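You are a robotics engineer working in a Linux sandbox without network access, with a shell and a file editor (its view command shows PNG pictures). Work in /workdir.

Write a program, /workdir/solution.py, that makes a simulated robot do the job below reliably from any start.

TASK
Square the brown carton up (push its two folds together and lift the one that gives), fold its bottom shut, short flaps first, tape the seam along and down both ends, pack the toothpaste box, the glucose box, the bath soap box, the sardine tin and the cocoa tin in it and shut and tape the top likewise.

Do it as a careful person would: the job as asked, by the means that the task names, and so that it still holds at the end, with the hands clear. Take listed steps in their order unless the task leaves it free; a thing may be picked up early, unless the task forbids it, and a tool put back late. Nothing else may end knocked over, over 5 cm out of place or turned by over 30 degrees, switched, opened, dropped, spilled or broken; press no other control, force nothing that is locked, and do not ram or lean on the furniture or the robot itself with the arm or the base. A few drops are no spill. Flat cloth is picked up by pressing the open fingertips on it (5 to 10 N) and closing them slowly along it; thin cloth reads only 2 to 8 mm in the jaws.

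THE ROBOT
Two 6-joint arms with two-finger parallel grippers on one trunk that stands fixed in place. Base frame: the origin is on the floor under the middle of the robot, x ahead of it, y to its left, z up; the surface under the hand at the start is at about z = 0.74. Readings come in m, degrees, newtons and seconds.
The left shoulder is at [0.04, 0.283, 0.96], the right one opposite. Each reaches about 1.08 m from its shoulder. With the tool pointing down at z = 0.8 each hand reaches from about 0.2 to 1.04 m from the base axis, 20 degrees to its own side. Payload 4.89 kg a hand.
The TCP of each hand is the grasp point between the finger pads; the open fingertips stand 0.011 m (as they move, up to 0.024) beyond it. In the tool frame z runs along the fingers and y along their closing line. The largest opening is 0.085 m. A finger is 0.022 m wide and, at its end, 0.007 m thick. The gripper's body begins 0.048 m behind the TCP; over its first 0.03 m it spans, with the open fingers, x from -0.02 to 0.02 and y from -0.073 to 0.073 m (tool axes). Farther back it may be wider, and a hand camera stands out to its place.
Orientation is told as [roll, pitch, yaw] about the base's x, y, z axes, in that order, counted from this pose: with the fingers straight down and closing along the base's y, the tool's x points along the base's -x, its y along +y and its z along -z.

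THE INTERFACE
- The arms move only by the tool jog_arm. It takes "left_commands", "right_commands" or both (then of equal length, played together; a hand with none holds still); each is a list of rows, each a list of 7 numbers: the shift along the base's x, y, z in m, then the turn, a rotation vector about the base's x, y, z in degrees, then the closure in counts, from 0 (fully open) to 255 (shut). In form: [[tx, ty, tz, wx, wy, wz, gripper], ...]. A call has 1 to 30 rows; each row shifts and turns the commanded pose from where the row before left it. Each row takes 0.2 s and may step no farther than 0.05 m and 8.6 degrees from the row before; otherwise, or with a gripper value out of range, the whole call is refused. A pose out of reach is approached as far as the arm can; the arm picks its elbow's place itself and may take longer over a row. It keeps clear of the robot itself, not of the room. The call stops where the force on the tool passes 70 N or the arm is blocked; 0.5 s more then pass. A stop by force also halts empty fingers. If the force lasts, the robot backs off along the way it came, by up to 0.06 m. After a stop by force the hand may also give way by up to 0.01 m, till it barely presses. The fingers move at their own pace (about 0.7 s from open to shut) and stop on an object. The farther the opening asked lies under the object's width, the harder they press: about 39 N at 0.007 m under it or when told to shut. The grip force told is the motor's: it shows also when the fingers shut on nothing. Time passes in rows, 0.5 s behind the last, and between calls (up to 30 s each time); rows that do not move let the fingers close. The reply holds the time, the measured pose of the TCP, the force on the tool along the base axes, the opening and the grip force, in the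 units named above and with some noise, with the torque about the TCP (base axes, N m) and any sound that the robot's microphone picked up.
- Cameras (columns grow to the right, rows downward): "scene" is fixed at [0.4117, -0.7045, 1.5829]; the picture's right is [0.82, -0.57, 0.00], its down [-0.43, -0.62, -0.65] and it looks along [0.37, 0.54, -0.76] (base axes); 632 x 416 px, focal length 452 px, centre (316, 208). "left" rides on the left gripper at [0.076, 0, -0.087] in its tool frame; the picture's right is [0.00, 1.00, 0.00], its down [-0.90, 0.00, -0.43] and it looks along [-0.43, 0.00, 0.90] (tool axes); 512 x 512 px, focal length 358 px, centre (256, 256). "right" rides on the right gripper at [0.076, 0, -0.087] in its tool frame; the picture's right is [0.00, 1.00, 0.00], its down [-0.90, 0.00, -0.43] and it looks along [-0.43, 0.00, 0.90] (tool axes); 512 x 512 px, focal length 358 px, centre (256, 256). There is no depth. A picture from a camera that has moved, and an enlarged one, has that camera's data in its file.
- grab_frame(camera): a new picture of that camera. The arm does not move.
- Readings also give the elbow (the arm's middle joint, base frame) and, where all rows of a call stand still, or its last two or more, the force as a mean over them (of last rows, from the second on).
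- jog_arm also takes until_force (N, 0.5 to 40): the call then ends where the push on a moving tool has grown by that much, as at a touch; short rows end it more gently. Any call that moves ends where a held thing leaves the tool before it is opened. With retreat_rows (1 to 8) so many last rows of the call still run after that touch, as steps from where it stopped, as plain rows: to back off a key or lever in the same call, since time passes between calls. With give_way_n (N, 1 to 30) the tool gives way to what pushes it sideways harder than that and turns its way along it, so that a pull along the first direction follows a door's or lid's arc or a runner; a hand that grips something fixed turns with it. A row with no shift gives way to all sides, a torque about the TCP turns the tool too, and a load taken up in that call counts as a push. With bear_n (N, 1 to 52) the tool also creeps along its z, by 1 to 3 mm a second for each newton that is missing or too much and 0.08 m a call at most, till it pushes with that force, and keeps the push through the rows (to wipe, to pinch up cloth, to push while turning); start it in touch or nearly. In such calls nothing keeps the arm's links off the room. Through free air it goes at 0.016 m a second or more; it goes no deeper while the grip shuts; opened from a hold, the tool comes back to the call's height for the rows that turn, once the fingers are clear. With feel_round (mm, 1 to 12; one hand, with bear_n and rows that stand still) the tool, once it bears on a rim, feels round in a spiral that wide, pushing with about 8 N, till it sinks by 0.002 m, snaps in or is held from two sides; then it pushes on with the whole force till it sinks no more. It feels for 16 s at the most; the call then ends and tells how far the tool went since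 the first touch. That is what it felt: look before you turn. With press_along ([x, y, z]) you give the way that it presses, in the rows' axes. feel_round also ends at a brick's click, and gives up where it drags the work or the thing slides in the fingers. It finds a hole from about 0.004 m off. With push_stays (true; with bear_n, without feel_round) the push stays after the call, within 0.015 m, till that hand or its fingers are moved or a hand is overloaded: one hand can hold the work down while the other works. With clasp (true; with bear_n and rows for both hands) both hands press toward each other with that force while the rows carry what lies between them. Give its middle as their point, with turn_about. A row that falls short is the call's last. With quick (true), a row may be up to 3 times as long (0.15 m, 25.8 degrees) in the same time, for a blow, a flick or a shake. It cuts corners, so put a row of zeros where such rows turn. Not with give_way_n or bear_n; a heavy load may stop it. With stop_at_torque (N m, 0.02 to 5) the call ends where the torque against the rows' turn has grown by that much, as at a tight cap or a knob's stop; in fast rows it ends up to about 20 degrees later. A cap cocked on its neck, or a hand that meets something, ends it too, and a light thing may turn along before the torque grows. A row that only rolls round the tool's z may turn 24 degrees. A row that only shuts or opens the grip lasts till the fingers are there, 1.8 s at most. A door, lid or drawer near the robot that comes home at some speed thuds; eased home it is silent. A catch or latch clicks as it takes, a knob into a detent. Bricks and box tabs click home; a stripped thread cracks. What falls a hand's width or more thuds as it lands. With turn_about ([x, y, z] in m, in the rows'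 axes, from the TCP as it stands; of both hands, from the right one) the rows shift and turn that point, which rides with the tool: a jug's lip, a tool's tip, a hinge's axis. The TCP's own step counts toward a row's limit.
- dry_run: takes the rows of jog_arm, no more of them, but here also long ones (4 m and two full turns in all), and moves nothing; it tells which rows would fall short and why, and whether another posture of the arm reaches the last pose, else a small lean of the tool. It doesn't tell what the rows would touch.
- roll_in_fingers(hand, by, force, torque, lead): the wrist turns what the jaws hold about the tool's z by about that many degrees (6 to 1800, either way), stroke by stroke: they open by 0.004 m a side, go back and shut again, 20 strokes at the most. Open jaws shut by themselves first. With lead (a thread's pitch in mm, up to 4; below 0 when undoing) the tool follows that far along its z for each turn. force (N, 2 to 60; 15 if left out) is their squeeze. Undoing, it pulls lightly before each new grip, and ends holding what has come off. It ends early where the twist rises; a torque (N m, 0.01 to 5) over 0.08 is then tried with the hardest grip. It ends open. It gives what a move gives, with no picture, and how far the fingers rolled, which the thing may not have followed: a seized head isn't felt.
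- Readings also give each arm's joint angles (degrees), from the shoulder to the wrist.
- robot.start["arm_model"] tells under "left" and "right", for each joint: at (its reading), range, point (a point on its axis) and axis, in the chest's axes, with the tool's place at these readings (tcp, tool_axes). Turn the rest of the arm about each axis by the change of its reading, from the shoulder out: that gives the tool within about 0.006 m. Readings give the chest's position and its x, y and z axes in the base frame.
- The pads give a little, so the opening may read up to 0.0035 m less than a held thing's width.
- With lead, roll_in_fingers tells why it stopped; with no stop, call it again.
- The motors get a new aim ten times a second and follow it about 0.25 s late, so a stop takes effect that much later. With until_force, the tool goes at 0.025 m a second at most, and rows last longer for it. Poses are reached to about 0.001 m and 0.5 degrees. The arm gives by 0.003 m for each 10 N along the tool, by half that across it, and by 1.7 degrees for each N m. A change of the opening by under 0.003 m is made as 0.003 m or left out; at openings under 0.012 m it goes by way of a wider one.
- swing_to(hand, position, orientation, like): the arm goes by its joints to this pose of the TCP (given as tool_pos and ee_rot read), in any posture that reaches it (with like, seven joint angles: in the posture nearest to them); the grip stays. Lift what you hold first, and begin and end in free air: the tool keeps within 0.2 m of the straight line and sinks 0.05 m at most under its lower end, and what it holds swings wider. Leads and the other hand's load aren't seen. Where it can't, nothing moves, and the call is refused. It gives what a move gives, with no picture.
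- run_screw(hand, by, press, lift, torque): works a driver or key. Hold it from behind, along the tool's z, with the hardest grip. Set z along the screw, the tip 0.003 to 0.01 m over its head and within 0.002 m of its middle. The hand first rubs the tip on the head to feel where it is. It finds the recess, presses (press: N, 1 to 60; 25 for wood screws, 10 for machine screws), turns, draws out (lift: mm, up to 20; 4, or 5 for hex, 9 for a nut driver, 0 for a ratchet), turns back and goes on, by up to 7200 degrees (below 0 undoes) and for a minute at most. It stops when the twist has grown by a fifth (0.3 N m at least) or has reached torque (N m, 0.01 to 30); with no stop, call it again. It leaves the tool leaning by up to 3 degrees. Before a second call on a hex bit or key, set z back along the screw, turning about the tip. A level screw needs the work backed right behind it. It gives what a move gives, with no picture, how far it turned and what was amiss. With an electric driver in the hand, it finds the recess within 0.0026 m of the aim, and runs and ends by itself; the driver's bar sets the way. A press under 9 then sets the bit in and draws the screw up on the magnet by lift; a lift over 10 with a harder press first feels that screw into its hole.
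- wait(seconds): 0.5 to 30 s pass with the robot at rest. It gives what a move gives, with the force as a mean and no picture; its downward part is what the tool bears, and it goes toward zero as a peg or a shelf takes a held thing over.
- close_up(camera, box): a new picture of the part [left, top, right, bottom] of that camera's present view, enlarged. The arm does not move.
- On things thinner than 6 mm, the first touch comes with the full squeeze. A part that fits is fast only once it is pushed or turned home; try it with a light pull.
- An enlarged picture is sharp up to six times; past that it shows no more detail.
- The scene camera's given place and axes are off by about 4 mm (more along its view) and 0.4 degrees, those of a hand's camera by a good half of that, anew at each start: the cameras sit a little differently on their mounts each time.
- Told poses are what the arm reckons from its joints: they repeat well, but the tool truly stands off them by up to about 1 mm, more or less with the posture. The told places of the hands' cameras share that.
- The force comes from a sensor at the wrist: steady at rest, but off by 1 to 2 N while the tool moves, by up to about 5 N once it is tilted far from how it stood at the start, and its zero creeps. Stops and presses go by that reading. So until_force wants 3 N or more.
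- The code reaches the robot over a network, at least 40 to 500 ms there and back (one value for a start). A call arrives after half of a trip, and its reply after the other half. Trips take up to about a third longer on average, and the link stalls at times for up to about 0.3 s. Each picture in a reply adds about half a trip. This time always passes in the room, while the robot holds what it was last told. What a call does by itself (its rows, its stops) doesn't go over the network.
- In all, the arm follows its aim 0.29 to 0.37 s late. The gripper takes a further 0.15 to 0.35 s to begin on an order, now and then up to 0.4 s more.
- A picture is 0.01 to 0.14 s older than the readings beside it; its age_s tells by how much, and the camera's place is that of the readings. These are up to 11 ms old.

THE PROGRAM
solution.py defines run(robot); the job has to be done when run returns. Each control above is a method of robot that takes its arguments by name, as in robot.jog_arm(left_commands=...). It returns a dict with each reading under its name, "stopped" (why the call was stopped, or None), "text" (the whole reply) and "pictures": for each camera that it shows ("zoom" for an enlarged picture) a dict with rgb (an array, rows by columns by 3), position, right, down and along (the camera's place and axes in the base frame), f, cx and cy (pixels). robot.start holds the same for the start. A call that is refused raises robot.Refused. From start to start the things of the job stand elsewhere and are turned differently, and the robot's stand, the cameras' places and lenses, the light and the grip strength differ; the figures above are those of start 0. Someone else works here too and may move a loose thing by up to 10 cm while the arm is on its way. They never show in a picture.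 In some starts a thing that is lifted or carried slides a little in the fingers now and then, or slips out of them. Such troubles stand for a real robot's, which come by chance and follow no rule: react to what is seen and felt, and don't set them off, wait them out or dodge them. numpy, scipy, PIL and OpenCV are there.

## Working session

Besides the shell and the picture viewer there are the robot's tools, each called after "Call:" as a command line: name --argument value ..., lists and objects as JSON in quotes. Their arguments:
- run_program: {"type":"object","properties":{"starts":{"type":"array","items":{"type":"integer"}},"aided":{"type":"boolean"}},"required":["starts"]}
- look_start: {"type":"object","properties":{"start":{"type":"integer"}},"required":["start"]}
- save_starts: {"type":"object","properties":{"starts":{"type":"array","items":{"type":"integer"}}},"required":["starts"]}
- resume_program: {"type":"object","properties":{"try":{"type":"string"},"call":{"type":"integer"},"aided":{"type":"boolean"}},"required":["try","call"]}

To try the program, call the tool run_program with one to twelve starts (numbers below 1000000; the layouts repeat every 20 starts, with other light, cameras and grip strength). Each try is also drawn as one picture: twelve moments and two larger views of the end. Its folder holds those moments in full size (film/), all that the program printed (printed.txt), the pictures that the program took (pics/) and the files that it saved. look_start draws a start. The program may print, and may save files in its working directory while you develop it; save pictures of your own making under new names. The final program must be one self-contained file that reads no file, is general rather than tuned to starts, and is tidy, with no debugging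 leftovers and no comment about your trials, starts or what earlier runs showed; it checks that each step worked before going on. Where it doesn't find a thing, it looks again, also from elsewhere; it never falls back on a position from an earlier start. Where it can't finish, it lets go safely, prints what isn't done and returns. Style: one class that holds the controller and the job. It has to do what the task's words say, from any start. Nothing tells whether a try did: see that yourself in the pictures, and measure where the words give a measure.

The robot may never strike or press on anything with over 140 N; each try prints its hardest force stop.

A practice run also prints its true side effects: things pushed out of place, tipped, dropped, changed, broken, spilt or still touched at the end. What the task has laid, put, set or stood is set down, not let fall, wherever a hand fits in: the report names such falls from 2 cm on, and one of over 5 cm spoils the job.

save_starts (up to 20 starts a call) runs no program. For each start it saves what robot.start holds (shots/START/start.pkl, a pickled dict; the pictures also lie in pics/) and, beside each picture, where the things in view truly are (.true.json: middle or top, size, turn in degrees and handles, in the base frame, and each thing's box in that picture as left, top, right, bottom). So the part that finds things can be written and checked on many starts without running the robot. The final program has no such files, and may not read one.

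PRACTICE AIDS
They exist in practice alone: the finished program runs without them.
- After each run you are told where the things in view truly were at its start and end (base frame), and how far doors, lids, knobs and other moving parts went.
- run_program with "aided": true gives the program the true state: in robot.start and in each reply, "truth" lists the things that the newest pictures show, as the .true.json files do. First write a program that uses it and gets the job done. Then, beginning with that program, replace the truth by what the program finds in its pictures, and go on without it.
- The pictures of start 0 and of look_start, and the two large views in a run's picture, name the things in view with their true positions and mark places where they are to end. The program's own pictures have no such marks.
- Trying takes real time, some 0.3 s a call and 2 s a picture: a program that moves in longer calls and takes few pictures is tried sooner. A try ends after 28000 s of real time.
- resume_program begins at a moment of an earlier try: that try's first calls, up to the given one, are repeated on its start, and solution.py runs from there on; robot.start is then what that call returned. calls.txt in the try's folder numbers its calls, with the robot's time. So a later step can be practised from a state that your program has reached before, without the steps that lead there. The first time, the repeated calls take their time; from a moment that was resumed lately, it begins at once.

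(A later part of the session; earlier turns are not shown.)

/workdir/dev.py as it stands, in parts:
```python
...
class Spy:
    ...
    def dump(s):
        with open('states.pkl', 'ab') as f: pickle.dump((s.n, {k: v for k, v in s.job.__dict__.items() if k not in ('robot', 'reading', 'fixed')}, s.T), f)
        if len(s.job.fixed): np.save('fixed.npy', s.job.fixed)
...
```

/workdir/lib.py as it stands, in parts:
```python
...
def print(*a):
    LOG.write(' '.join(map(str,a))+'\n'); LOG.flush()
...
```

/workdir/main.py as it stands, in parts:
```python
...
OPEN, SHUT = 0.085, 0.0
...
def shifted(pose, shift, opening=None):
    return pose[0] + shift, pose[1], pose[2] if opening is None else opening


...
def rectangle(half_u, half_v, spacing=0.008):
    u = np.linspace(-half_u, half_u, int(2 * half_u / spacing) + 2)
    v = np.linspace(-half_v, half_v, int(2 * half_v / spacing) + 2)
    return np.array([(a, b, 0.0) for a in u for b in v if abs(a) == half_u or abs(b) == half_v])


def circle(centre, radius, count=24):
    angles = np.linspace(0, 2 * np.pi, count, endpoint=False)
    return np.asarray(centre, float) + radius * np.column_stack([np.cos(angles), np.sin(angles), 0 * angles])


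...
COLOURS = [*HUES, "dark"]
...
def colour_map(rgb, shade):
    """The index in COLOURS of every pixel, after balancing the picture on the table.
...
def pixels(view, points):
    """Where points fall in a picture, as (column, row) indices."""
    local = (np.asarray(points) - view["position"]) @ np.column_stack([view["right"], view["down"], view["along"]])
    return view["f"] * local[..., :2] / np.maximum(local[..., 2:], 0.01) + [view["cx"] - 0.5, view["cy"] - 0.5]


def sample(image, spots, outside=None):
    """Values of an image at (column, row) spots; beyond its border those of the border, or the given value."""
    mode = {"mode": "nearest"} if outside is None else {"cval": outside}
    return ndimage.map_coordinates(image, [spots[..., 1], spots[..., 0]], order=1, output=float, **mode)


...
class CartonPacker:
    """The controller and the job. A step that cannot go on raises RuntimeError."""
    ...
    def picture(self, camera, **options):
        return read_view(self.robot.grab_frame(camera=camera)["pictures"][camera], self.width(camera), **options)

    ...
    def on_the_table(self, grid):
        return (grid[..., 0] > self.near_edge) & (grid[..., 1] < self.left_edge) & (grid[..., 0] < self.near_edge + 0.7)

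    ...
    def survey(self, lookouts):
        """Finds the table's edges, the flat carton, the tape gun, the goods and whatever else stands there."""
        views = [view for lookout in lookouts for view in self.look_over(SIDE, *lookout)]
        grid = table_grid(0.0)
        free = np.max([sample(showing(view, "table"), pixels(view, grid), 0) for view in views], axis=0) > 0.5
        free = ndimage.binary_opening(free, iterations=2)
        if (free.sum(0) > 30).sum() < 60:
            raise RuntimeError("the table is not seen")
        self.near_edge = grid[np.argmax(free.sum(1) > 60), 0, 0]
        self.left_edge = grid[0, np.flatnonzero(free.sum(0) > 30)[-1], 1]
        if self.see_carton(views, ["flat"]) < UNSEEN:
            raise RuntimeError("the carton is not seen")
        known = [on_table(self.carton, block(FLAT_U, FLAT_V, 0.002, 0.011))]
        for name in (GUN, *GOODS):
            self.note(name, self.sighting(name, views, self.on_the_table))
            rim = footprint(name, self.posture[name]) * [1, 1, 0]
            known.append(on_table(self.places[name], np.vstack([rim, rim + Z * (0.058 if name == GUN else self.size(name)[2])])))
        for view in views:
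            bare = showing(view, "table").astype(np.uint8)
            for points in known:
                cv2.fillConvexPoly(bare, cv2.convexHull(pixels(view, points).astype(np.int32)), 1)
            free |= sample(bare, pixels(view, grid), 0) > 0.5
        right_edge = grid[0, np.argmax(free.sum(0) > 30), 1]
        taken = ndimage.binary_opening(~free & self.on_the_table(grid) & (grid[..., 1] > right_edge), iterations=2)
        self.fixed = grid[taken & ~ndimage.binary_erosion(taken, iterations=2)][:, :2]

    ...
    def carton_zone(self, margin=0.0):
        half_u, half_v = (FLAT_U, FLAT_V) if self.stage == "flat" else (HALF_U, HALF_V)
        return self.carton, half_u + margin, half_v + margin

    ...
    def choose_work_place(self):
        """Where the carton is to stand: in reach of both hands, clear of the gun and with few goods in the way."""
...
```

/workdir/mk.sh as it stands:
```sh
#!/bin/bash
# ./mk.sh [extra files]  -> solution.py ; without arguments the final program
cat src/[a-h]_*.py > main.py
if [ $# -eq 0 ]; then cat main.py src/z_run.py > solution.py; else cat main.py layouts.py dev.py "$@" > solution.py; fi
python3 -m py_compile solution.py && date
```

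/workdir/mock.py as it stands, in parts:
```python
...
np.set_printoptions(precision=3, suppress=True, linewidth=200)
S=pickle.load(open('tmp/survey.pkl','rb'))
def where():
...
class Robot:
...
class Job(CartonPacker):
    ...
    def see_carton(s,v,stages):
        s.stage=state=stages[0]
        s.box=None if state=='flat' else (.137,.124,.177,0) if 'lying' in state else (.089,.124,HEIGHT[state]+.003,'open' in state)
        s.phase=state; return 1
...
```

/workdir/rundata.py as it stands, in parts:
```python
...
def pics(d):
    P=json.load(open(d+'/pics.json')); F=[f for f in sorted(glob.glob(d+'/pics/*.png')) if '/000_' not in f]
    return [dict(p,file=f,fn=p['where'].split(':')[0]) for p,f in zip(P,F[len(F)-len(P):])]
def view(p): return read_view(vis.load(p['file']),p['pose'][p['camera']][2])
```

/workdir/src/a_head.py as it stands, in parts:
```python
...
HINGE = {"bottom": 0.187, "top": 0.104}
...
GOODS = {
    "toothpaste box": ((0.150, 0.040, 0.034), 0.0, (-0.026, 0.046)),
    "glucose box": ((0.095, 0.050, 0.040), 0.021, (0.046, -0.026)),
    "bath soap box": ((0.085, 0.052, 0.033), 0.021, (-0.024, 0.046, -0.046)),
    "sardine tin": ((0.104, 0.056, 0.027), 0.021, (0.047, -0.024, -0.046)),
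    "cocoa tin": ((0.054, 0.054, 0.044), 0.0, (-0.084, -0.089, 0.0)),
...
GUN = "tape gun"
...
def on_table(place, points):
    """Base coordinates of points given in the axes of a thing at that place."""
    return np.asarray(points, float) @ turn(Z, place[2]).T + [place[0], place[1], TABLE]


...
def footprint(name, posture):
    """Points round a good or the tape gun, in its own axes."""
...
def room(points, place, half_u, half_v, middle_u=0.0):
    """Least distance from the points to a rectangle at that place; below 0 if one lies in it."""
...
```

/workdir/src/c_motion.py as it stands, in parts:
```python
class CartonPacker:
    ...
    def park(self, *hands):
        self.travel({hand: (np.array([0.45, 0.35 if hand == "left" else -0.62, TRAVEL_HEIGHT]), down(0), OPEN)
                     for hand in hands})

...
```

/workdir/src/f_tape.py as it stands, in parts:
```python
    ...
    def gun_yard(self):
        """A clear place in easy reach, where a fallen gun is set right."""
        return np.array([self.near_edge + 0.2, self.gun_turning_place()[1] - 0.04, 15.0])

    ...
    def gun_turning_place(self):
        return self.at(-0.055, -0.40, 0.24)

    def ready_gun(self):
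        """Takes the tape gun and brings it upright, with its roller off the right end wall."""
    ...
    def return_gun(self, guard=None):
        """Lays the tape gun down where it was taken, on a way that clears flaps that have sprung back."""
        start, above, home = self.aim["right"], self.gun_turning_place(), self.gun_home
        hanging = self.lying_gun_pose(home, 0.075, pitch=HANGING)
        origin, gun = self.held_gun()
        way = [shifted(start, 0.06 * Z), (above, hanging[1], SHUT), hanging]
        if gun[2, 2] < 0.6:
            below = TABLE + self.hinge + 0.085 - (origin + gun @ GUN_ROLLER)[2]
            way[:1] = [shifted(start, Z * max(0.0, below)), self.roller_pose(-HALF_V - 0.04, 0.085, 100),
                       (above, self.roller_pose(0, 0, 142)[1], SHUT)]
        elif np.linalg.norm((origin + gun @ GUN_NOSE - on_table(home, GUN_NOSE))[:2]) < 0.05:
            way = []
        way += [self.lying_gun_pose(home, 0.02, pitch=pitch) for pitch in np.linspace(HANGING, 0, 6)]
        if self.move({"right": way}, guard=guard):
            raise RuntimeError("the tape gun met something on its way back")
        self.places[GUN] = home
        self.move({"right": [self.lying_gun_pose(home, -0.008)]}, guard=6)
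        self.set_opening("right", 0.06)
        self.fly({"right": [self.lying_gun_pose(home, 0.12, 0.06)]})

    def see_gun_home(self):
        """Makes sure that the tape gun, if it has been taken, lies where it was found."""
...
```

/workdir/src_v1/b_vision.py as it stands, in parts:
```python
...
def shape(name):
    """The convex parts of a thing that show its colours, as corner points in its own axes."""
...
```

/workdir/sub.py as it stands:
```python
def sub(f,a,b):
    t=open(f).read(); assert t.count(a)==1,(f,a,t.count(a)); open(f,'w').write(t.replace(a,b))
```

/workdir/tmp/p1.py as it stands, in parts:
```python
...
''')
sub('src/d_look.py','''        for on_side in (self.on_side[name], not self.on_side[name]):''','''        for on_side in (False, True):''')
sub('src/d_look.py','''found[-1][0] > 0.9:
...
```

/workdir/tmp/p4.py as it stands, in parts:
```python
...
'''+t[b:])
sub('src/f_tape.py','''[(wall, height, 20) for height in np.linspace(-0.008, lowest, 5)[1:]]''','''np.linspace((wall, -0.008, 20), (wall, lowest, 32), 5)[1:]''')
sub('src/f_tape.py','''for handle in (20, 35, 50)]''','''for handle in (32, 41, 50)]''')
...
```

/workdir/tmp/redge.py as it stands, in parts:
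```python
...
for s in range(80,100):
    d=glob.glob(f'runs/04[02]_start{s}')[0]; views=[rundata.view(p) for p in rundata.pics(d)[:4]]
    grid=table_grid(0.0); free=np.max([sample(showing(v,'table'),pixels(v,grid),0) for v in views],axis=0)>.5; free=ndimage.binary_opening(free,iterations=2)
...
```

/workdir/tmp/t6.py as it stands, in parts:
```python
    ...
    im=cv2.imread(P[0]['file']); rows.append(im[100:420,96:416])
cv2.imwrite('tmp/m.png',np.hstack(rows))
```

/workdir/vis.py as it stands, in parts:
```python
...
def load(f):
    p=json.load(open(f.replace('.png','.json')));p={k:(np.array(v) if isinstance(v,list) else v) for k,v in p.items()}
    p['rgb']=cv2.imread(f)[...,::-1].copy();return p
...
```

```bash
cd /workdir && cat > tmp/n3.py <<'E'
import sys; sys.path.insert(0,'.')
from mock import *
import mock
class J(Job):
    G=None; wd=.022; ev=()
    def sighting(s,n,v,w,base=0): return (1,s.G[0].copy(),s.G[1]) if n==GUN else super().sighting(n,v,w)
    def width(s,h): return s.wd if h=='right' else .085
    def grip_gun(s,p,w): s.wd=w; super().grip_gun(p,w)
    def draw(s,h,n,g,f): s.ev+=('draw',); super().draw(h,n,g,f); s.G=(s.places[GUN].copy(),s.G[1])
    def tip_gun(s): super().tip_gun(); s.G=(s.gun_yard(),0); s.wd=.022
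    def turn_gun_over(s): super().turn_gun_over(); s.G=(s.gun_yard()+[-.025,0,0],0)
    def return_gun(s,**k): super().return_gun(**k); s.G=(s.gun_home.copy(),0)
def one(k):
    rng=np.random.default_rng(k+100); out=[]
    for t in range(int(sys.argv[1])):
        r=Robot(S[k]); j=J(r); r.job=j; L=S[k]; j.places={GUN:L['places'][GUN].copy()}; j.near_edge,j.left_edge,j.fixed=L['near'],L['left'],L['fixed']
        j.places.update({n:L['places'][n] for n in GOODS}); j.carton=j.choose_work_place(); j.places={GUN:j.places[GUN]}; end=rng.choice(['top','bottom']); j.hinge=HINGE[end]; j.see_carton(0,[end+' shut'])
        j.gun_home=j.places.pop(GUN); j.park('left','right')
        while True:
            P=rng.choice(5,p=[.4,.25,.1,.15,.1]); q=np.array([*(j.gun_turning_place()[:2]+[.05,0]+rng.normal(0,.13,2)),rng.uniform(-180,180)]); o=on_table(q,footprint(GUN,P))[:,:2]
            if q[0]>j.near_edge+.04 and q[0]<j.near_edge+.62 and q[1]>j.left_edge-1.26 and room(o,*j.carton_zone())>.005 and r.leaft.query(np.column_stack([o,0*o[:,0]+.75]))[0].min()>.012 and room(q[None],r.leaf,.0965,.21)>0 and q[1]<-.25: break
        j.G=(q,P); r.bad={}; res=''
        try:
            if rng.random()<.5: j.see_gun_home()
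            else: j.ready_gun(); j.return_gun()
        except RuntimeError as e: res=str(e)
        bad={kk[1].split(':')[0]+' '+kk[2][2:]:round(v) for kk,v in r.bad.items() if ' gun' not in kk[2] and 'reach' not in kk[2] and (v<0 or 'j5' in kk[2])}
        out.append((f'{k} {end} P{P} {q.round(2)} {j.ev} {res} {bad}' if bad or res else '',bool(j.ev)))
    return out
if __name__=='__main__':
    from multiprocessing import Pool
    o=sum(Pool(2).map(one,range(20)),[]); print(len(o),'drawn',sum(x[1] for x in o),'bad',sum(bool(x[0]) for x in o)); print('\n'.join(x[0] for x in o if x[0]))
E
time OMP_NUM_THREADS=1 python3 tmp/n3.py 10 | cut -c1-210 | head -50
```

```text
200 drawn 106 bad 7
0 bottom P1 [ 1.01 -0.72 12.69] ('draw',) the right hand has no room to draw a thing along {}
2 top P0 [  0.94  -0.81 100.52] ('draw',) the right hand has no room to draw a thing along {}
2 bottom P0 [   0.64   -0.91 -165.96] ('draw',) the right hand has no room to draw a thing along {}
5 bottom P3 [   1.     -0.73 -123.85] ('draw',) the right hand has no room to draw a thing along {}
8 top P1 [  1.04  -0.7  -93.56] ('draw',) the right hand has no room to draw a thing along {}
8 top P4 [  1.04  -0.6  -26.18] ('draw',) the right hand has no room to draw a thing along {}
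16 top P0 [  0.65  -0.48 158.44] ()  {'return_gun cartonNone[0.16,0.04,0.10 r0.00]': -1, 'return_gun cartonNone[0.17,0.03,0.10 r0.00]': -3}
real	0m47.529s
user	1m26.581s
sys	0m0.169s
```

```bash
cd /workdir && sed -n 1,76p src/b_vision.py
```

```text
# Colours as (log R/G, log B/G), in the light that gives the table its listed colour
HUES = {
    "table": [(-0.33, -0.12), (-0.25, -0.11)],
    "white": [(-0.03, 0.0), (0.04, -0.1), (-0.13, 0.05)],
    "card": [(0.19, -0.27), (0.24, -0.36)],
    "tape": [(0.34, -0.6)],
    "orange": [(0.5, -0.9), (0.55, -1.3)],
    "pink": [(0.22, 0.13), (0.45, 0.2), (0.9, 0.45)],
    "red": [(0.8, -0.07)],
    "blue": [(-0.3, 0.16), (-0.7, 0.27), (-1.3, 0.33)],
    "gold": [(0.02, -0.27), (0.1, -0.5)],
    "green": [(-0.3, -0.5)],
}
COLOURS = [*HUES, "dark"]
# What each thing shows: first the colour that gives it away, then its other colours
LOOKS = {
    "sardine tin": ("gold", "blue", "white"),
    "glucose box": ("orange", "white", "tape"),
    "cocoa tin": ("white",),
    "bath soap box": ("pink", "red"),
    "toothpaste box": ("blue", "white"),
    GUN: ("red",),
    "carton": ("card", "tape"),
}
# Matches from which a thing is taken for certain, and under which it counts as not seen
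CERTAIN, UNSEEN = 0.85, 0.55


def colour_map(rgb, shade):
    """The index in COLOURS of every pixel, after balancing the picture on the table.

    Pixels count as dark where the log of their light lies under the table's by more than the shade.
    """
    logs = np.log(cv2.GaussianBlur(rgb.astype(np.float32), (0, 0), 0.7) + 4)
    hue = np.stack([logs[..., 0] - logs[..., 1], logs[..., 2] - logs[..., 1]], -1)
    light = logs.mean(-1)
    table = (np.abs(hue @ [1, 1] + 0.44) < 0.16) & (np.abs(hue @ [1, -1] + 0.18) < 0.4) & (light > 3.7)
    level = 4.6
    if table.mean() > 0.02:
        hue += HUES["table"][0] - np.median(hue[table], axis=0)
        level = np.median(light[table])
    index, samples = zip(*[(i, sample) for i, name in enumerate(HUES) for sample in HUES[name]])
    colours = np.array(index, np.uint8)[cKDTree(samples).query(hue)[1]]
    neutral = np.isin(colours, [COLOURS.index(name) for name in ("white", "gold")])
    colours[(light < level - shade) | (neutral & (light < level - 0.45))] = COLOURS.index("dark")
    return colours


def read_view(picture, opening, shade=1.1):
    """A hand camera's picture with its colours; the hand's own fingers count as dark."""
    view = dict(picture, colours=colour_map(picture["rgb"], shade))
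    for side in (1, -1):
        finger = [(x, side * (opening / 2 + y), z) for x in (-0.0125, 0.0125)
                  for y, z in ((-0.001, -0.03), (-0.001, tip_length(opening) + 0.001), (0.009, tip_length(opening) + 0.001),
                               (0.016, 0.005), (0.035, -0.035))]
        outline = pixels(dict(view, **CAMERA_IN_TOOL), finger).astype(np.int32)
        cv2.fillConvexPoly(view["colours"], cv2.convexHull(outline), COLOURS.index("dark"))
    return view


def showing(view, *names):
    return np.isin(view["colours"], [COLOURS.index(name) for name in names])


def pixels(view, points):
    """Where points fall in a picture, as (column, row) indices."""
    local = (np.asarray(points) - view["position"]) @ np.column_stack([view["right"], view["down"], view["along"]])
    return view["f"] * local[..., :2] / np.maximum(local[..., 2:], 0.01) + [view["cx"] - 0.5, view["cy"] - 0.5]


def sample(image, spots, outside=None):
    """Values of an image at (column, row) spots; beyond its border those of the border, or the given value."""
    mode = {"mode": "nearest"} if outside is None else {"cval": outside}
    return ndimage.map_coordinates(image, [spots[..., 1], spots[..., 0]], order=1, output=float, **mode)
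```

```bash
cd /workdir && python3 - <<'E'
from sub import sub
b='src/b_vision.py'
sub(b,'''    view = dict(picture, colours=colour_map(picture["rgb"], shade))
''','''    view = dict(picture, colours=colour_map(picture["rgb"], shade), clear=np.ones(picture["rgb"].shape[:2], np.uint8))
''')
sub(b,'''        cv2.fillConvexPoly(view["colours"], cv2.convexHull(outline), COLOURS.index("dark"))
''','''        cv2.fillConvexPoly(view["clear"], cv2.convexHull(outline), 0)
    view["colours"][view["clear"] == 0] = COLOURS.index("dark")
''')
d='src/d_look.py'
sub(d,'''        taken = ndimage.binary_opening(~free & self.on_the_table(grid) & (grid[..., 1] > right_edge), iterations=2)
''','''        in_view = np.max([sample(view["clear"], pixels(view, grid), 0) for view in views], axis=0) > 0.5
        taken = ndimage.binary_opening(in_view & ~free & self.on_the_table(grid) & (grid[..., 1] > right_edge), iterations=2)
''')
t='src/f_tape.py'
sub(t,'''        way = [shifted(start, 0.06 * Z), (above, hanging[1], SHUT), hanging]
''','''        way = [shifted(start, 0.06 * Z), (above, start[1], SHUT), (above, hanging[1], SHUT), hanging]
''')
sub(t,'            way[:1] = [','            way[:2] = [')
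E
./mk.sh; cp tmp/survey.pkl tmp/survey_old.pkl; cat > tmp/refix.py <<'E'
import sys; sys.path.insert(0,'.')
import rundata,glob,pickle,numpy as np,cv2
from main import *
S=pickle.load(open('tmp/survey.pkl','rb'))
def one(s):
    d=glob.glob(f'runs/04[02]_start{s}')[0]; views=[rundata.view(p) for p in rundata.pics(d)[:4]]
    j=CartonPacker.__new__(CartonPacker); j.places={}; j.posture={}; j.carton=None; j.look_over=lambda *a:views; j.survey([(0,0,0)]); return j.fixed
if __name__=='__main__':
    from multiprocessing import Pool
    ims=[]
    for k,F in enumerate(Pool(2).map(one,range(80,100))):
        S[k]['fixed']=F; im=np.full((130,210,3),255,np.uint8)
        for x,y in F: cv2.circle(im,(int((.5-y)*140),int((1.25-x)*140)),1,(0,0,0),-1)
        cv2.putText(im,str(k),(5,120),0,.5,(0,0,255)); cv2.rectangle(im,(0,0),(209,129),(200,0,0)); ims.append(im)
    cv2.imwrite('tmp/m.png',np.vstack([np.hstack(ims[i:i+5]) for i in range(0,20,5)])); pickle.dump(S,open('tmp/survey.pkl','wb'))
E
OMP_NUM_THREADS=1 python3 tmp/refix.py
```

```text
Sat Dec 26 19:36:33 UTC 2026
```

View /workdir/tmp/m.png

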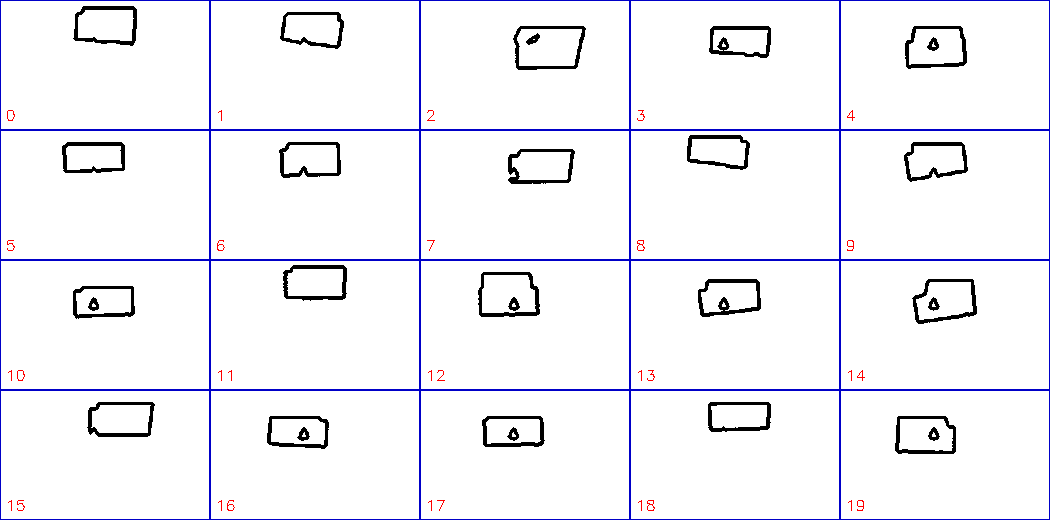

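```bash
cd /workdir; ./mk.sh; wc -l solution.py; (OMP_NUM_THREADS=1 timeout 500 python3 mock.py | grep -v "^The carton" | grep -v " t=") 2>&1 | tail -40
```

```text
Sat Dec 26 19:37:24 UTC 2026
1509 solution.py
bottom shut grip_gun:928 R gun 20 8@0 8@1 8@2 8@3 8@4
bottom shut grip_gun:930 R gun 20 2@0 2@1 2@2 2@3 2@4
bottom shut take_gun:988 R leaf 1 10@1
bottom shut return_gun:1027 R leaf 1 13@1
bottom shut return_gun:1028 R leaf 1 13@1
flat swing:718 L gluc 1 6@4
flat swing:718 L coco 1 2@16
top open take_good:1228 L leaf 1 2@9
top open take_good:1228 L coco 1 2@10
top open take_good:1230 L leaf 1 14@9
top shut grip_gun:928 R gun 20 8@0 8@1 8@2 8@3 8@4
top shut grip_gun:930 R gun 20 2@0 2@1 2@2 2@3 2@4
top shut take_gun:988 R leaf 1 10@1
top shut return_gun:1024 R reach 1 3@0
top shut return_gun:1027 R leaf 1 13@1
top shut return_gun:1028 R leaf 1 13@1
```

```bash
cd /workdir; cat src/c_motion.py
```

```text
class CartonPacker:
    """The controller and the job. A step that cannot go on raises RuntimeError."""

    def __init__(self, robot):
        self.robot = robot
        self.reading = dict(robot.start)
        self.aim = {hand: (*self.measured(hand), OPEN) for hand in SIDE}
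        self.sounds = ""
        self.near_edge = self.left_edge = None
        self.fixed = np.zeros((0, 2))
        self.places = {}
        self.posture = dict.fromkeys([GUN, *GOODS], 0)
        self.stage, self.carton, self.work_place = "flat", None, None
        self.hinge, self.creased = None, set()
        self.taken = {}
        self.gun_home = self.hub_at_grasp = None
        self.sag = 0.0

    # ---------------------------------------------------------------- arms

    def measured(self, hand):
        rotation = Rotation.from_euler("xyz", self.reading[hand + "_ee_rot"], degrees=True).as_matrix()
        return np.array(self.reading[hand + "_tool_pos"]), rotation @ down(0)

    def force(self, hand):
        return np.array(self.reading[hand + "_wrist_force"])

    def width(self, hand):
        return self.reading[hand + "_grip_width"]

    def cut_up(self, ways, step, sweep):
        """The hands' ways in steps that they take together, each no longer than that (m, degrees)."""
        steps = {hand: [self.aim[hand]] for hand in ways}
        for goals in zip(*ways.values()):
            legs = {hand: [np.append(pose[0], lean_and_heading(pose[1])) for pose in (steps[hand][-1], goal)]
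                    for hand, goal in zip(ways, goals)}
            changes = [end - start for start, end in legs.values()]
            count = max(max(np.linalg.norm(change[:3]) / step, (np.hypot(*change[3:5]) + abs(change[5])) / sweep) for change in changes)
            for hand, goal in zip(ways, goals):
                steps[hand] += [(state[:3], turn([*state[3:5], 0], 1.0) @ down(state[5]), goal[2])
                                for state in np.linspace(*legs[hand], max(1, int(np.ceil(count - 1e-6))) + 1)[1:]]
        return {hand: poses[1:] for hand, poses in steps.items()}

    def rows(self, hand, poses):
        """The rows for jog_arm that take a hand through these poses."""
        return [[*map(float, pose[0] - last[0]), *map(float, Rotation.from_matrix(pose[1] @ last[1].T).as_rotvec(degrees=True)),
                 int(np.interp(pose[2], [0, 0.02, 0.038, OPEN], [255, 200, 140, 0]))]
                for last, pose in zip([self.aim[hand]] + poses, poses)]

    def move(self, ways, step=0.045, sweep=8.4, guard=None):
        """Takes each hand through its list of poses. With a guard (N), tells whether it ended at a touch."""
        if any(overreach(hand, way[-1]) > 0.01 for hand, way in ways.items()):
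            raise RuntimeError("a pose is out of reach")
        ways = {hand: [within_reach(hand, pose) for pose in way] for hand, way in self.cut_up(ways, step, sweep).items()}
        ways = self.cut_up(ways, min(1.1 * step, 0.049), sweep)
        options = {"until_force": guard} if guard else {}
        gripping = [hand for hand in SIDE if self.aim[hand][2] == SHUT and self.width(hand) > 0.0015]
        while any(ways.values()):
            reply = self.robot.jog_arm(**{hand + "_commands": self.rows(hand, way[:30]) for hand, way in ways.items()}, **options)
            self.reading.update(reply)
            self.sounds += " ".join(re.findall(r"heard:.*", reply["text"]))
            stop = reply["stopped"] or "".join(re.findall(r".*out of reach.*", reply["text"]))
            row = re.search(r"row (\d+)", stop)
            begun = int(row[1]) if row else 30
            self.aim.update({hand: way[:begun][-1] for hand, way in ways.items()})
            if stop:
                self.aim.update({hand: (*self.measured(hand), self.aim[hand][2]) for hand in (SIDE if reply["stopped"] else ways)})
                if guard and "as much as was asked" in stop:
                    return True
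                if "left the tool" not in stop or any(hand + " hand" in stop for hand in gripping):
                    raise RuntimeError(stop)
                return self.move({hand: way[min(begun, len(way)) - 1:] for hand, way in ways.items()}, step, sweep, guard)
            ways = {hand: way[30:] for hand, way in ways.items()}
        return False

    def fly(self, ways, **pace):
        """A move that ends in free air, as near as the arms reach; there the aims are set right by the readings."""
        self.move({hand: way[:-1] + [within_reach(hand, way[-1])] for hand, way in ways.items()}, **pace)
        for hand in ways:
            self.aim[hand] = (*self.measured(hand), self.aim[hand][2])

    def travel(self, goals, height=TRAVEL_HEIGHT):
        """Up to that height, across and down to a pose in free air; straight there if the hand is all but there."""
        ways = {}
        for hand, goal in goals.items():
            start = self.aim[hand]
            near = np.linalg.norm(goal[0] - start[0]) + 0.1 * np.linalg.norm(goal[1] - start[1]) < 0.04
            ways[hand] = [goal if near else shifted(pose, Z * max(0.0, height - pose[0][2])) for pose in (start, goal)] + [goal]
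        self.fly(ways)

    def set_opening(self, hand, opening):
        self.taken.pop(hand, None)
        self.move({hand: [shifted(self.aim[hand], 0, opening)]})

    def press(self, directions, force, farthest, rest=None):
        """Steps the hands along their directions till each pushes with that force; gives the ways gone."""
        rest = rest or {hand: self.force(hand) for hand in directions}
        gone = dict.fromkeys(directions, 0.0)
        while max(gone.values()) < farthest:
            missing = {hand: force - (rest[hand] - self.force(hand)) @ way for hand, way in directions.items()}
            if max(missing.values()) < 0.15 * force:
                return gone
            steps = {hand: float(np.clip(missing[hand] / STIFFNESS, 0.0, 0.004)) for hand in directions}
            self.move({hand: [shifted(self.aim[hand], steps[hand] * way)] for hand, way in directions.items()})
            gone = {hand: gone[hand] + steps[hand] for hand in gone}
        raise RuntimeError("nothing is where a hand should press")

    def park(self, *hands):
        self.travel({hand: (np.array([0.45, 0.35 if hand == "left" else -0.62, TRAVEL_HEIGHT]), down(0), OPEN)
                     for hand in hands})

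    def picture(self, camera, **options):
        return read_view(self.robot.grab_frame(camera=camera)["pictures"][camera], self.width(camera), **options)
```

```bash
cd /workdir; cat src/f_tape.py
```

```text
    # ---------------------------------------------------------------- taping

    def gun_pose(self, rotation, gun_point, point, opening=SHUT):
        """The right hand's pose that puts a point of the tape gun, so turned, at that point."""
        tool = rotation @ turn(Y, -self.sag) @ GUN_TO_TOOL
        return backed((point + rotation @ (GUN_GRIP - gun_point), tool, opening), PAD_MIDDLE)

    def held_gun(self):
        """The origin and rotation of the tape gun in the right hand."""
        position, tool = self.measured("right")
        rotation = tool @ GUN_TO_TOOL.T @ turn(Y, self.sag)
        return position + PAD_MIDDLE * tool[:, 2] - rotation @ GUN_GRIP, rotation

    def lying_gun_pose(self, place, lift=0.0, opening=SHUT, pitch=0.0):
        """The gun over a place, its nose lifted so high and its handle raised by the pitch."""
        return self.gun_pose(turn(Z, place[2]) @ turn(Y, pitch), GUN_NOSE, on_table(place, GUN_NOSE + lift * Z), opening)

    def roller_pose(self, along, height, handle):
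        """The roller on the seam's plane, so high over the hinges; the handle points that many degrees up from +v."""
        rotation = self.axes() @ turn(Y, -90) @ turn(Z, 270 - handle)
        return self.gun_pose(rotation, GUN_ROLLER, self.at(0, along, self.hinge + height))

    def gun_yard(self):
        """A clear place in easy reach, where a fallen gun is set right."""
        return np.array([self.near_edge + 0.2, self.gun_turning_place()[1] - 0.04, 15.0])

    def gun_lies_badly(self):
        """Whether the gun has fallen where the right hand lacks the reach or the room to take it."""
        place = self.places[GUN]
        if self.gun_home is None or apart(place, self.gun_home, 360) < 0.05 or np.hypot(*(place - self.gun_yard())[:2]) < 0.06:
            return False
        return (not all(0.3 < reach("right", on_table(place, [x, 0, 0])) < 0.86 for x in (-0.21, 0.05))
                or room(self.tall_things(), place, 0.19, 0.085, -0.05) < 0)

    def gun_to_grip(self):
        """The gun's place, turned as little as the wrist needs to get round to it; the jaws then turn the gun along."""
        place, posture = self.places[GUN], self.posture[GUN]
        grip = resting((GUN_GRIP, GUN_END, GUN_HUB)[min(posture, 2)], posture)
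        point = on_table(place, grip)
        yaw = next((yaw for yaw in place[2] + np.array(sorted(range(-14, 15), key=abs))
                    if abs(lean_and_heading(down(yaw + 180))[2] - bearing("right", point)) < 171), place[2])
        return np.append((point - turn(Z, yaw) @ grip)[:2], yaw)

    def approach_gun(self):
        """Brings the right hand over the tape gun and finds it from there; a fallen gun is first set right."""
        self.sag = 0.0
        for attempt in range(10):
            if GUN not in self.places:
                self.seek(GUN, "right")
            if attempt < 4 and self.gun_lies_badly():
                self.succeeds(self.draw, "right", GUN, self.gun_yard(), 8.0, hands=["right"])
                del self.places[GUN]
                continue
            place = self.places[GUN]
            self.hover("right", self.lying_gun_pose(self.gun_to_grip(), 0.12 if self.posture[GUN] < 2 else 0.24, 0.06))
            try:
                self.find_thing(GUN, "right")
            except RuntimeError:
                del self.places[GUN]
                continue
            if apart(place, self.places[GUN], 360) < 0.03:
                if not self.posture[GUN]:
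                    return
                self.succeeds(self.turn_gun_over if self.posture[GUN] == 1 else self.tip_gun, hands=["right"])
                del self.places[GUN]
        raise RuntimeError("the tape gun does not lie still on its plate")

    def grip_gun(self, pose, width):
        if self.move({"right": [pose]}, guard=8):
            raise RuntimeError("the fingers met something at the tape gun")
        self.set_opening("right", SHUT)
        if abs(self.width("right") - width) > 0.005:
            raise RuntimeError("the tape gun is not properly in the fingers")

    def tip_gun(self):
        """Takes the gun that stands on edge by its roll, carries it to the yard and tips it onto its plate."""
        def pose(place, lift, opening=SHUT, tilt=0.0):
            rotation = turn(X, -side * tilt)
            point = on_table(place, edge + rotation @ (grip - edge) + lift * Z)
            return point, turn(Z, place[2]) @ rotation @ down(180), opening

        start, posture = self.gun_to_grip(), self.posture[GUN]
        side = np.sign(GUN_POSTURES[posture][0])
        grip, edge = resting(GUN_HUB, posture) * [1, 0, 1] + [0.015, 0, 0.045], side * GUN_MIDDLE[2] * Y
        goal = self.gun_yard() - 0.06 * side * Y
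        self.fly({"right": [pose(start, 0.15, OPEN)]})
        self.grip_gun(pose(start, 0, OPEN), ROLL_WIDTH)
        self.move({"right": [pose(start, 0.02), pose(goal, 0.02)] + [pose(goal, 0.003, tilt=tilt) for tilt in range(0, 46, 5)]}, step=0.025)
        self.set_opening("right", OPEN)
        self.fly({"right": [backed(self.aim["right"], 0.07)]}, step=0.015)

    def turn_gun_over(self):
        """Hangs the upturned gun by the end of its handle, and lays it down over its nose the other way, in the yard."""
        def pose(point, heading, lean, opening=SHUT):
            return backed((point, turn(Z, heading) @ turn(Y, -lean) @ down(0), opening), PAD_MIDDLE)

        def over_nose(elevation):
            return length * (np.sin(elevation) * Z - np.cos(elevation) * turn(Z, yard[2]) @ X) + GUN_END[2] * np.cos(elevation) * Z

        length, place = GUN_NOSE[0] - GUN_END[0], self.gun_to_grip()
        yard = self.gun_yard() + 0.13 * X
        end, heading = on_table(place, resting(GUN_END, 1) + 0.005 * Z), lean_and_heading(down(place[2] + 180))[2]
        self.travel({"right": pose(end + 0.07 * Z, heading, -20, 0.05)}, height=0.95)
        self.grip_gun(pose(end, heading, -20, 0.05), HANDLE_WIDTH)
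        carried = np.linspace([*end[:2], TABLE + length + 0.03, heading], [*yard[:2], TABLE + length + 0.03, yard[2]], 13)
        self.move({"right": [pose(state[:3], state[3], 30) for state in carried] + [pose(carried[-1, :3], yard[2], 92)]}, step=0.025)
        if not self.move({"right": [pose(on_table(yard, [0, 0, 0.16]), yard[2], 92)]}, guard=4):
            raise RuntimeError("the tape gun's nose does not meet the table")
        point = backed(self.measured("right") + (SHUT,), -PAD_MIDDLE)[0]
        elevations = np.linspace(np.radians(80), 0, 81)
        start = min(elevations, key=lambda elevation: abs(TABLE + over_nose(elevation)[2] - point[2]))
        self.move({"right": [pose(point + over_nose(elevation) - over_nose(start), yard[2], lean)
                             for elevation, lean in np.linspace([start, 92], [0.01, 25], 25)[1:]]})
        self.set_opening("right", 0.05)
        self.fly({"right": [shifted(self.aim["right"], 0.1 * Z)]})

    def take_gun(self):
        self.approach_gun()
        place = self.gun_to_grip()
        self.fly({"right": [self.lying_gun_pose(place, 0.04, 0.06)]})
        self.grip_gun(self.lying_gun_pose(place, 0, 0.06), HANDLE_WIDTH)
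        self.hub_at_grasp = self.hub_offset()
        if np.linalg.norm(self.hub_at_grasp) > 0.012:
            raise RuntimeError("the tape gun is not seen where it belongs in the fingers")
        self.taken["right"] = GUN
        del self.places[GUN]
        self.gun_home = place if self.gun_home is None else self.gun_home
        pitches = np.linspace(0, 1, 9)[1:] ** 1.5 * HANGING
        self.move({"right": [self.lying_gun_pose(place, pitch / HANGING * 0.015, pitch=pitch) for pitch in pitches]})
        self.check_gun()

    def check_gun(self):
        """Allows for the angle by which the gun has turned between the pads; it may not have slid far."""
        slid, swing = self.hub_offset() - self.hub_at_grasp, np.cross(Y, GUN_HUB - GUN_GRIP)
        angle = slid @ swing / (swing @ swing)
        self.sag += np.degrees(np.clip(angle, -0.4, 0.4))
        if abs(self.sag) > 9 or np.linalg.norm(slid - angle * swing) > 0.005:
            raise RuntimeError("the tape gun has slid in the fingers")

    def gun_turning_place(self):
        return self.at(-0.055, -0.40, 0.24)

    def ready_gun(self):
        """Takes the tape gun and brings it upright, with its roller off the right end wall."""
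        self.take_gun()
        start, ready = self.aim["right"], self.roller_pose(-HALF_V - 0.04, -TAPE_DOWN, 142)
        above = self.gun_turning_place()
        self.move({"right": [shifted(start, 0.02 * Z), shifted(start, 0.06 * Z), (above, start[1], SHUT),
                             (above, ready[1], SHUT), ready]})
        self.check_gun()

    def return_gun(self, guard=None):
        """Lays the tape gun down where it was taken, on a way that clears flaps that have sprung back."""
        start, above, home = self.aim["right"], self.gun_turning_place(), self.gun_home
        hanging = self.lying_gun_pose(home, 0.075, pitch=HANGING)
        origin, gun = self.held_gun()
        way = [shifted(start, 0.06 * Z), (above, start[1], SHUT), (above, hanging[1], SHUT), hanging]
        if gun[2, 2] < 0.6:
            below = TABLE + self.hinge + 0.085 - (origin + gun @ GUN_ROLLER)[2]
            way[:2] = [shifted(start, Z * max(0.0, below)), self.roller_pose(-HALF_V - 0.04, 0.085, 100),
                       (above, self.roller_pose(0, 0, 142)[1], SHUT)]
        elif np.linalg.norm((origin + gun @ GUN_NOSE - on_table(home, GUN_NOSE))[:2]) < 0.05:
            way = []
        way += [self.lying_gun_pose(home, 0.02, pitch=pitch) for pitch in np.linspace(HANGING, 0, 6)]
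        if self.move({"right": way}, guard=guard):
            raise RuntimeError("the tape gun met something on its way back")
        self.places[GUN] = home
        self.move({"right": [self.lying_gun_pose(home, -0.008)]}, guard=6)
        self.set_opening("right", 0.06)
        self.fly({"right": [self.lying_gun_pose(home, 0.12, 0.06)]})

    def see_gun_home(self):
        """Makes sure that the tape gun, if it has been taken, lies where it was found."""
        for _ in range(5):
            if self.gun_home is None:
                return
            self.approach_gun()
            if apart(self.places[GUN], self.gun_home, 360) < 0.03:
                self.gun_home = None
            elif self.succeeds(self.take_gun, hands=["right"]):
                self.succeeds(self.return_gun, hands=["right"])
        raise RuntimeError("the tape gun is not back in its place")

    def roll(self, path, inward, force, rest, depth):
        """Rolls through (along, height, handle) steps and holds the push; gives the depth that this takes."""
        for state in path:
            self.move({"right": [shifted(self.roller_pose(*state), depth * inward)]}, step=0.012)
            push = (rest - self.force("right")) @ inward
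            depth += float(np.clip((force - push) / STIFFNESS, -0.002, 0.002))
        return depth

    def corner_hold(self):
        """The left hand leaves the seam and pins the carton down by its far left corner."""
        u, v = self.axes().T[:2]
        rotation = self.axes() @ turn(Y, 27) @ turn(X, -20) @ down(-135)
        hold = touching(rotation, SHUT, self.at(0.066, 0.07, self.hinge + CARD / 2), Z, gap=0.003)
        off = shifted(self.aim["left"], 0.03 * (v + Z), 0.05)
        self.fly({"left": [shifted(off, -0.02 * (v + Z), self.aim["left"][2]), off, shifted(off, 0.03 * (u + v)),
                           shifted(off, 0.05 * (u + v), SHUT), shifted(hold, 0.04 * Z + 0.05 * v + 0.02 * u), hold]})
        self.press({"left": -Z}, 20.0, 0.025)

    def tape_seam(self):
        """Runs the gun up the right end, along the seam and down the left end, and cuts the tape."""
        u, v = self.axes().T[:2]
        top = CARD / 2 + ROLLER_RADIUS
        wall = HALF_V + top

        def round_edge(side, gap, handles):
            """Poses that carry the roller round the top edge of an end wall, from that wall up to the top."""
            return [self.roller_pose(side * (wall - ROLLER_RADIUS + (ROLLER_RADIUS + gap) * np.cos(angle)),
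                                     CARD / 2 + ROLLER_RADIUS * np.sin(angle), handle)
                    for angle, handle in zip(np.linspace(0, np.pi / 2, len(handles)), handles)]

        self.press({"left": -Z}, 16.0, 0.02, {"left": np.zeros(3)})
        self.move({"right": [self.roller_pose(-wall - 0.008, -TAPE_DOWN, 142)]}, step=0.015)
        rest = self.force("right")
        depth = self.press({"right": v}, 7.5, 0.03)["right"] - 0.008
        depth = self.roll([(-wall, height, 142) for height in np.linspace(-TAPE_DOWN, -0.004, 5)[1:]], v, 7.0, rest, depth)
        self.carton = self.carton + [*(depth - 0.003) * v[:2], 0]
        self.move({"right": round_edge(-1, 0.0, np.linspace(142, 65, 7))}, step=0.02, sweep=6)

        rest = self.force("right")
        self.move({"right": [self.roller_pose(-HALF_V + 0.009, top, 65)]})
        depth = self.press({"right": -Z}, 9.0, 0.02, {"right": rest})["right"]
        depth = self.roll([(along, top, 65) for along in np.linspace(-HALF_V, -0.015, 5)[1:]], -Z, 9.0, rest, depth)
        self.corner_hold()
        self.roll([(along, top, 65) for along in np.linspace(-0.015, HALF_V, 6)[1:]], -Z, 9.0, rest, depth)

        self.move({"right": round_edge(1, 0.003, np.linspace(20, 65, 5))[::-1]}, step=0.02, sweep=6)
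        rest = self.force("right")
        depth, lowest = -0.002, -TAPE_DOWN - 0.003
        for state in np.linspace((wall, -0.017, 20), (wall, lowest, 32), 5):
            self.move({"right": [shifted(self.roller_pose(*state), -depth * v)]}, step=0.012)
            depth += self.press({"right": -v}, 6.0, 0.025, {"right": rest})["right"]

        self.sounds = ""
        for handle in (40, 46, 50, 53, 56, 59):
            self.move({"right": [self.roller_pose(wall - depth, lowest, handle)]}, sweep=5)
            if "snap" in self.sounds:
                break
            depth += self.press({"right": -v}, 5.0, 0.025, {"right": rest})["right"]
        self.move({"right": [self.roller_pose(wall + 0.05, lowest, 62)]}, step=0.008)
        if "snap" not in self.sounds:
            self.move({"right": [self.roller_pose(wall + 0.1, lowest + 0.02, 75)]}, step=0.008)
        self.fly({"left": [shifted(self.aim["left"], 0.05 * Z + 0.03 * u), shifted(self.aim["left"], 0.14 * Z + 0.08 * u + 0.3 * v)]})
```

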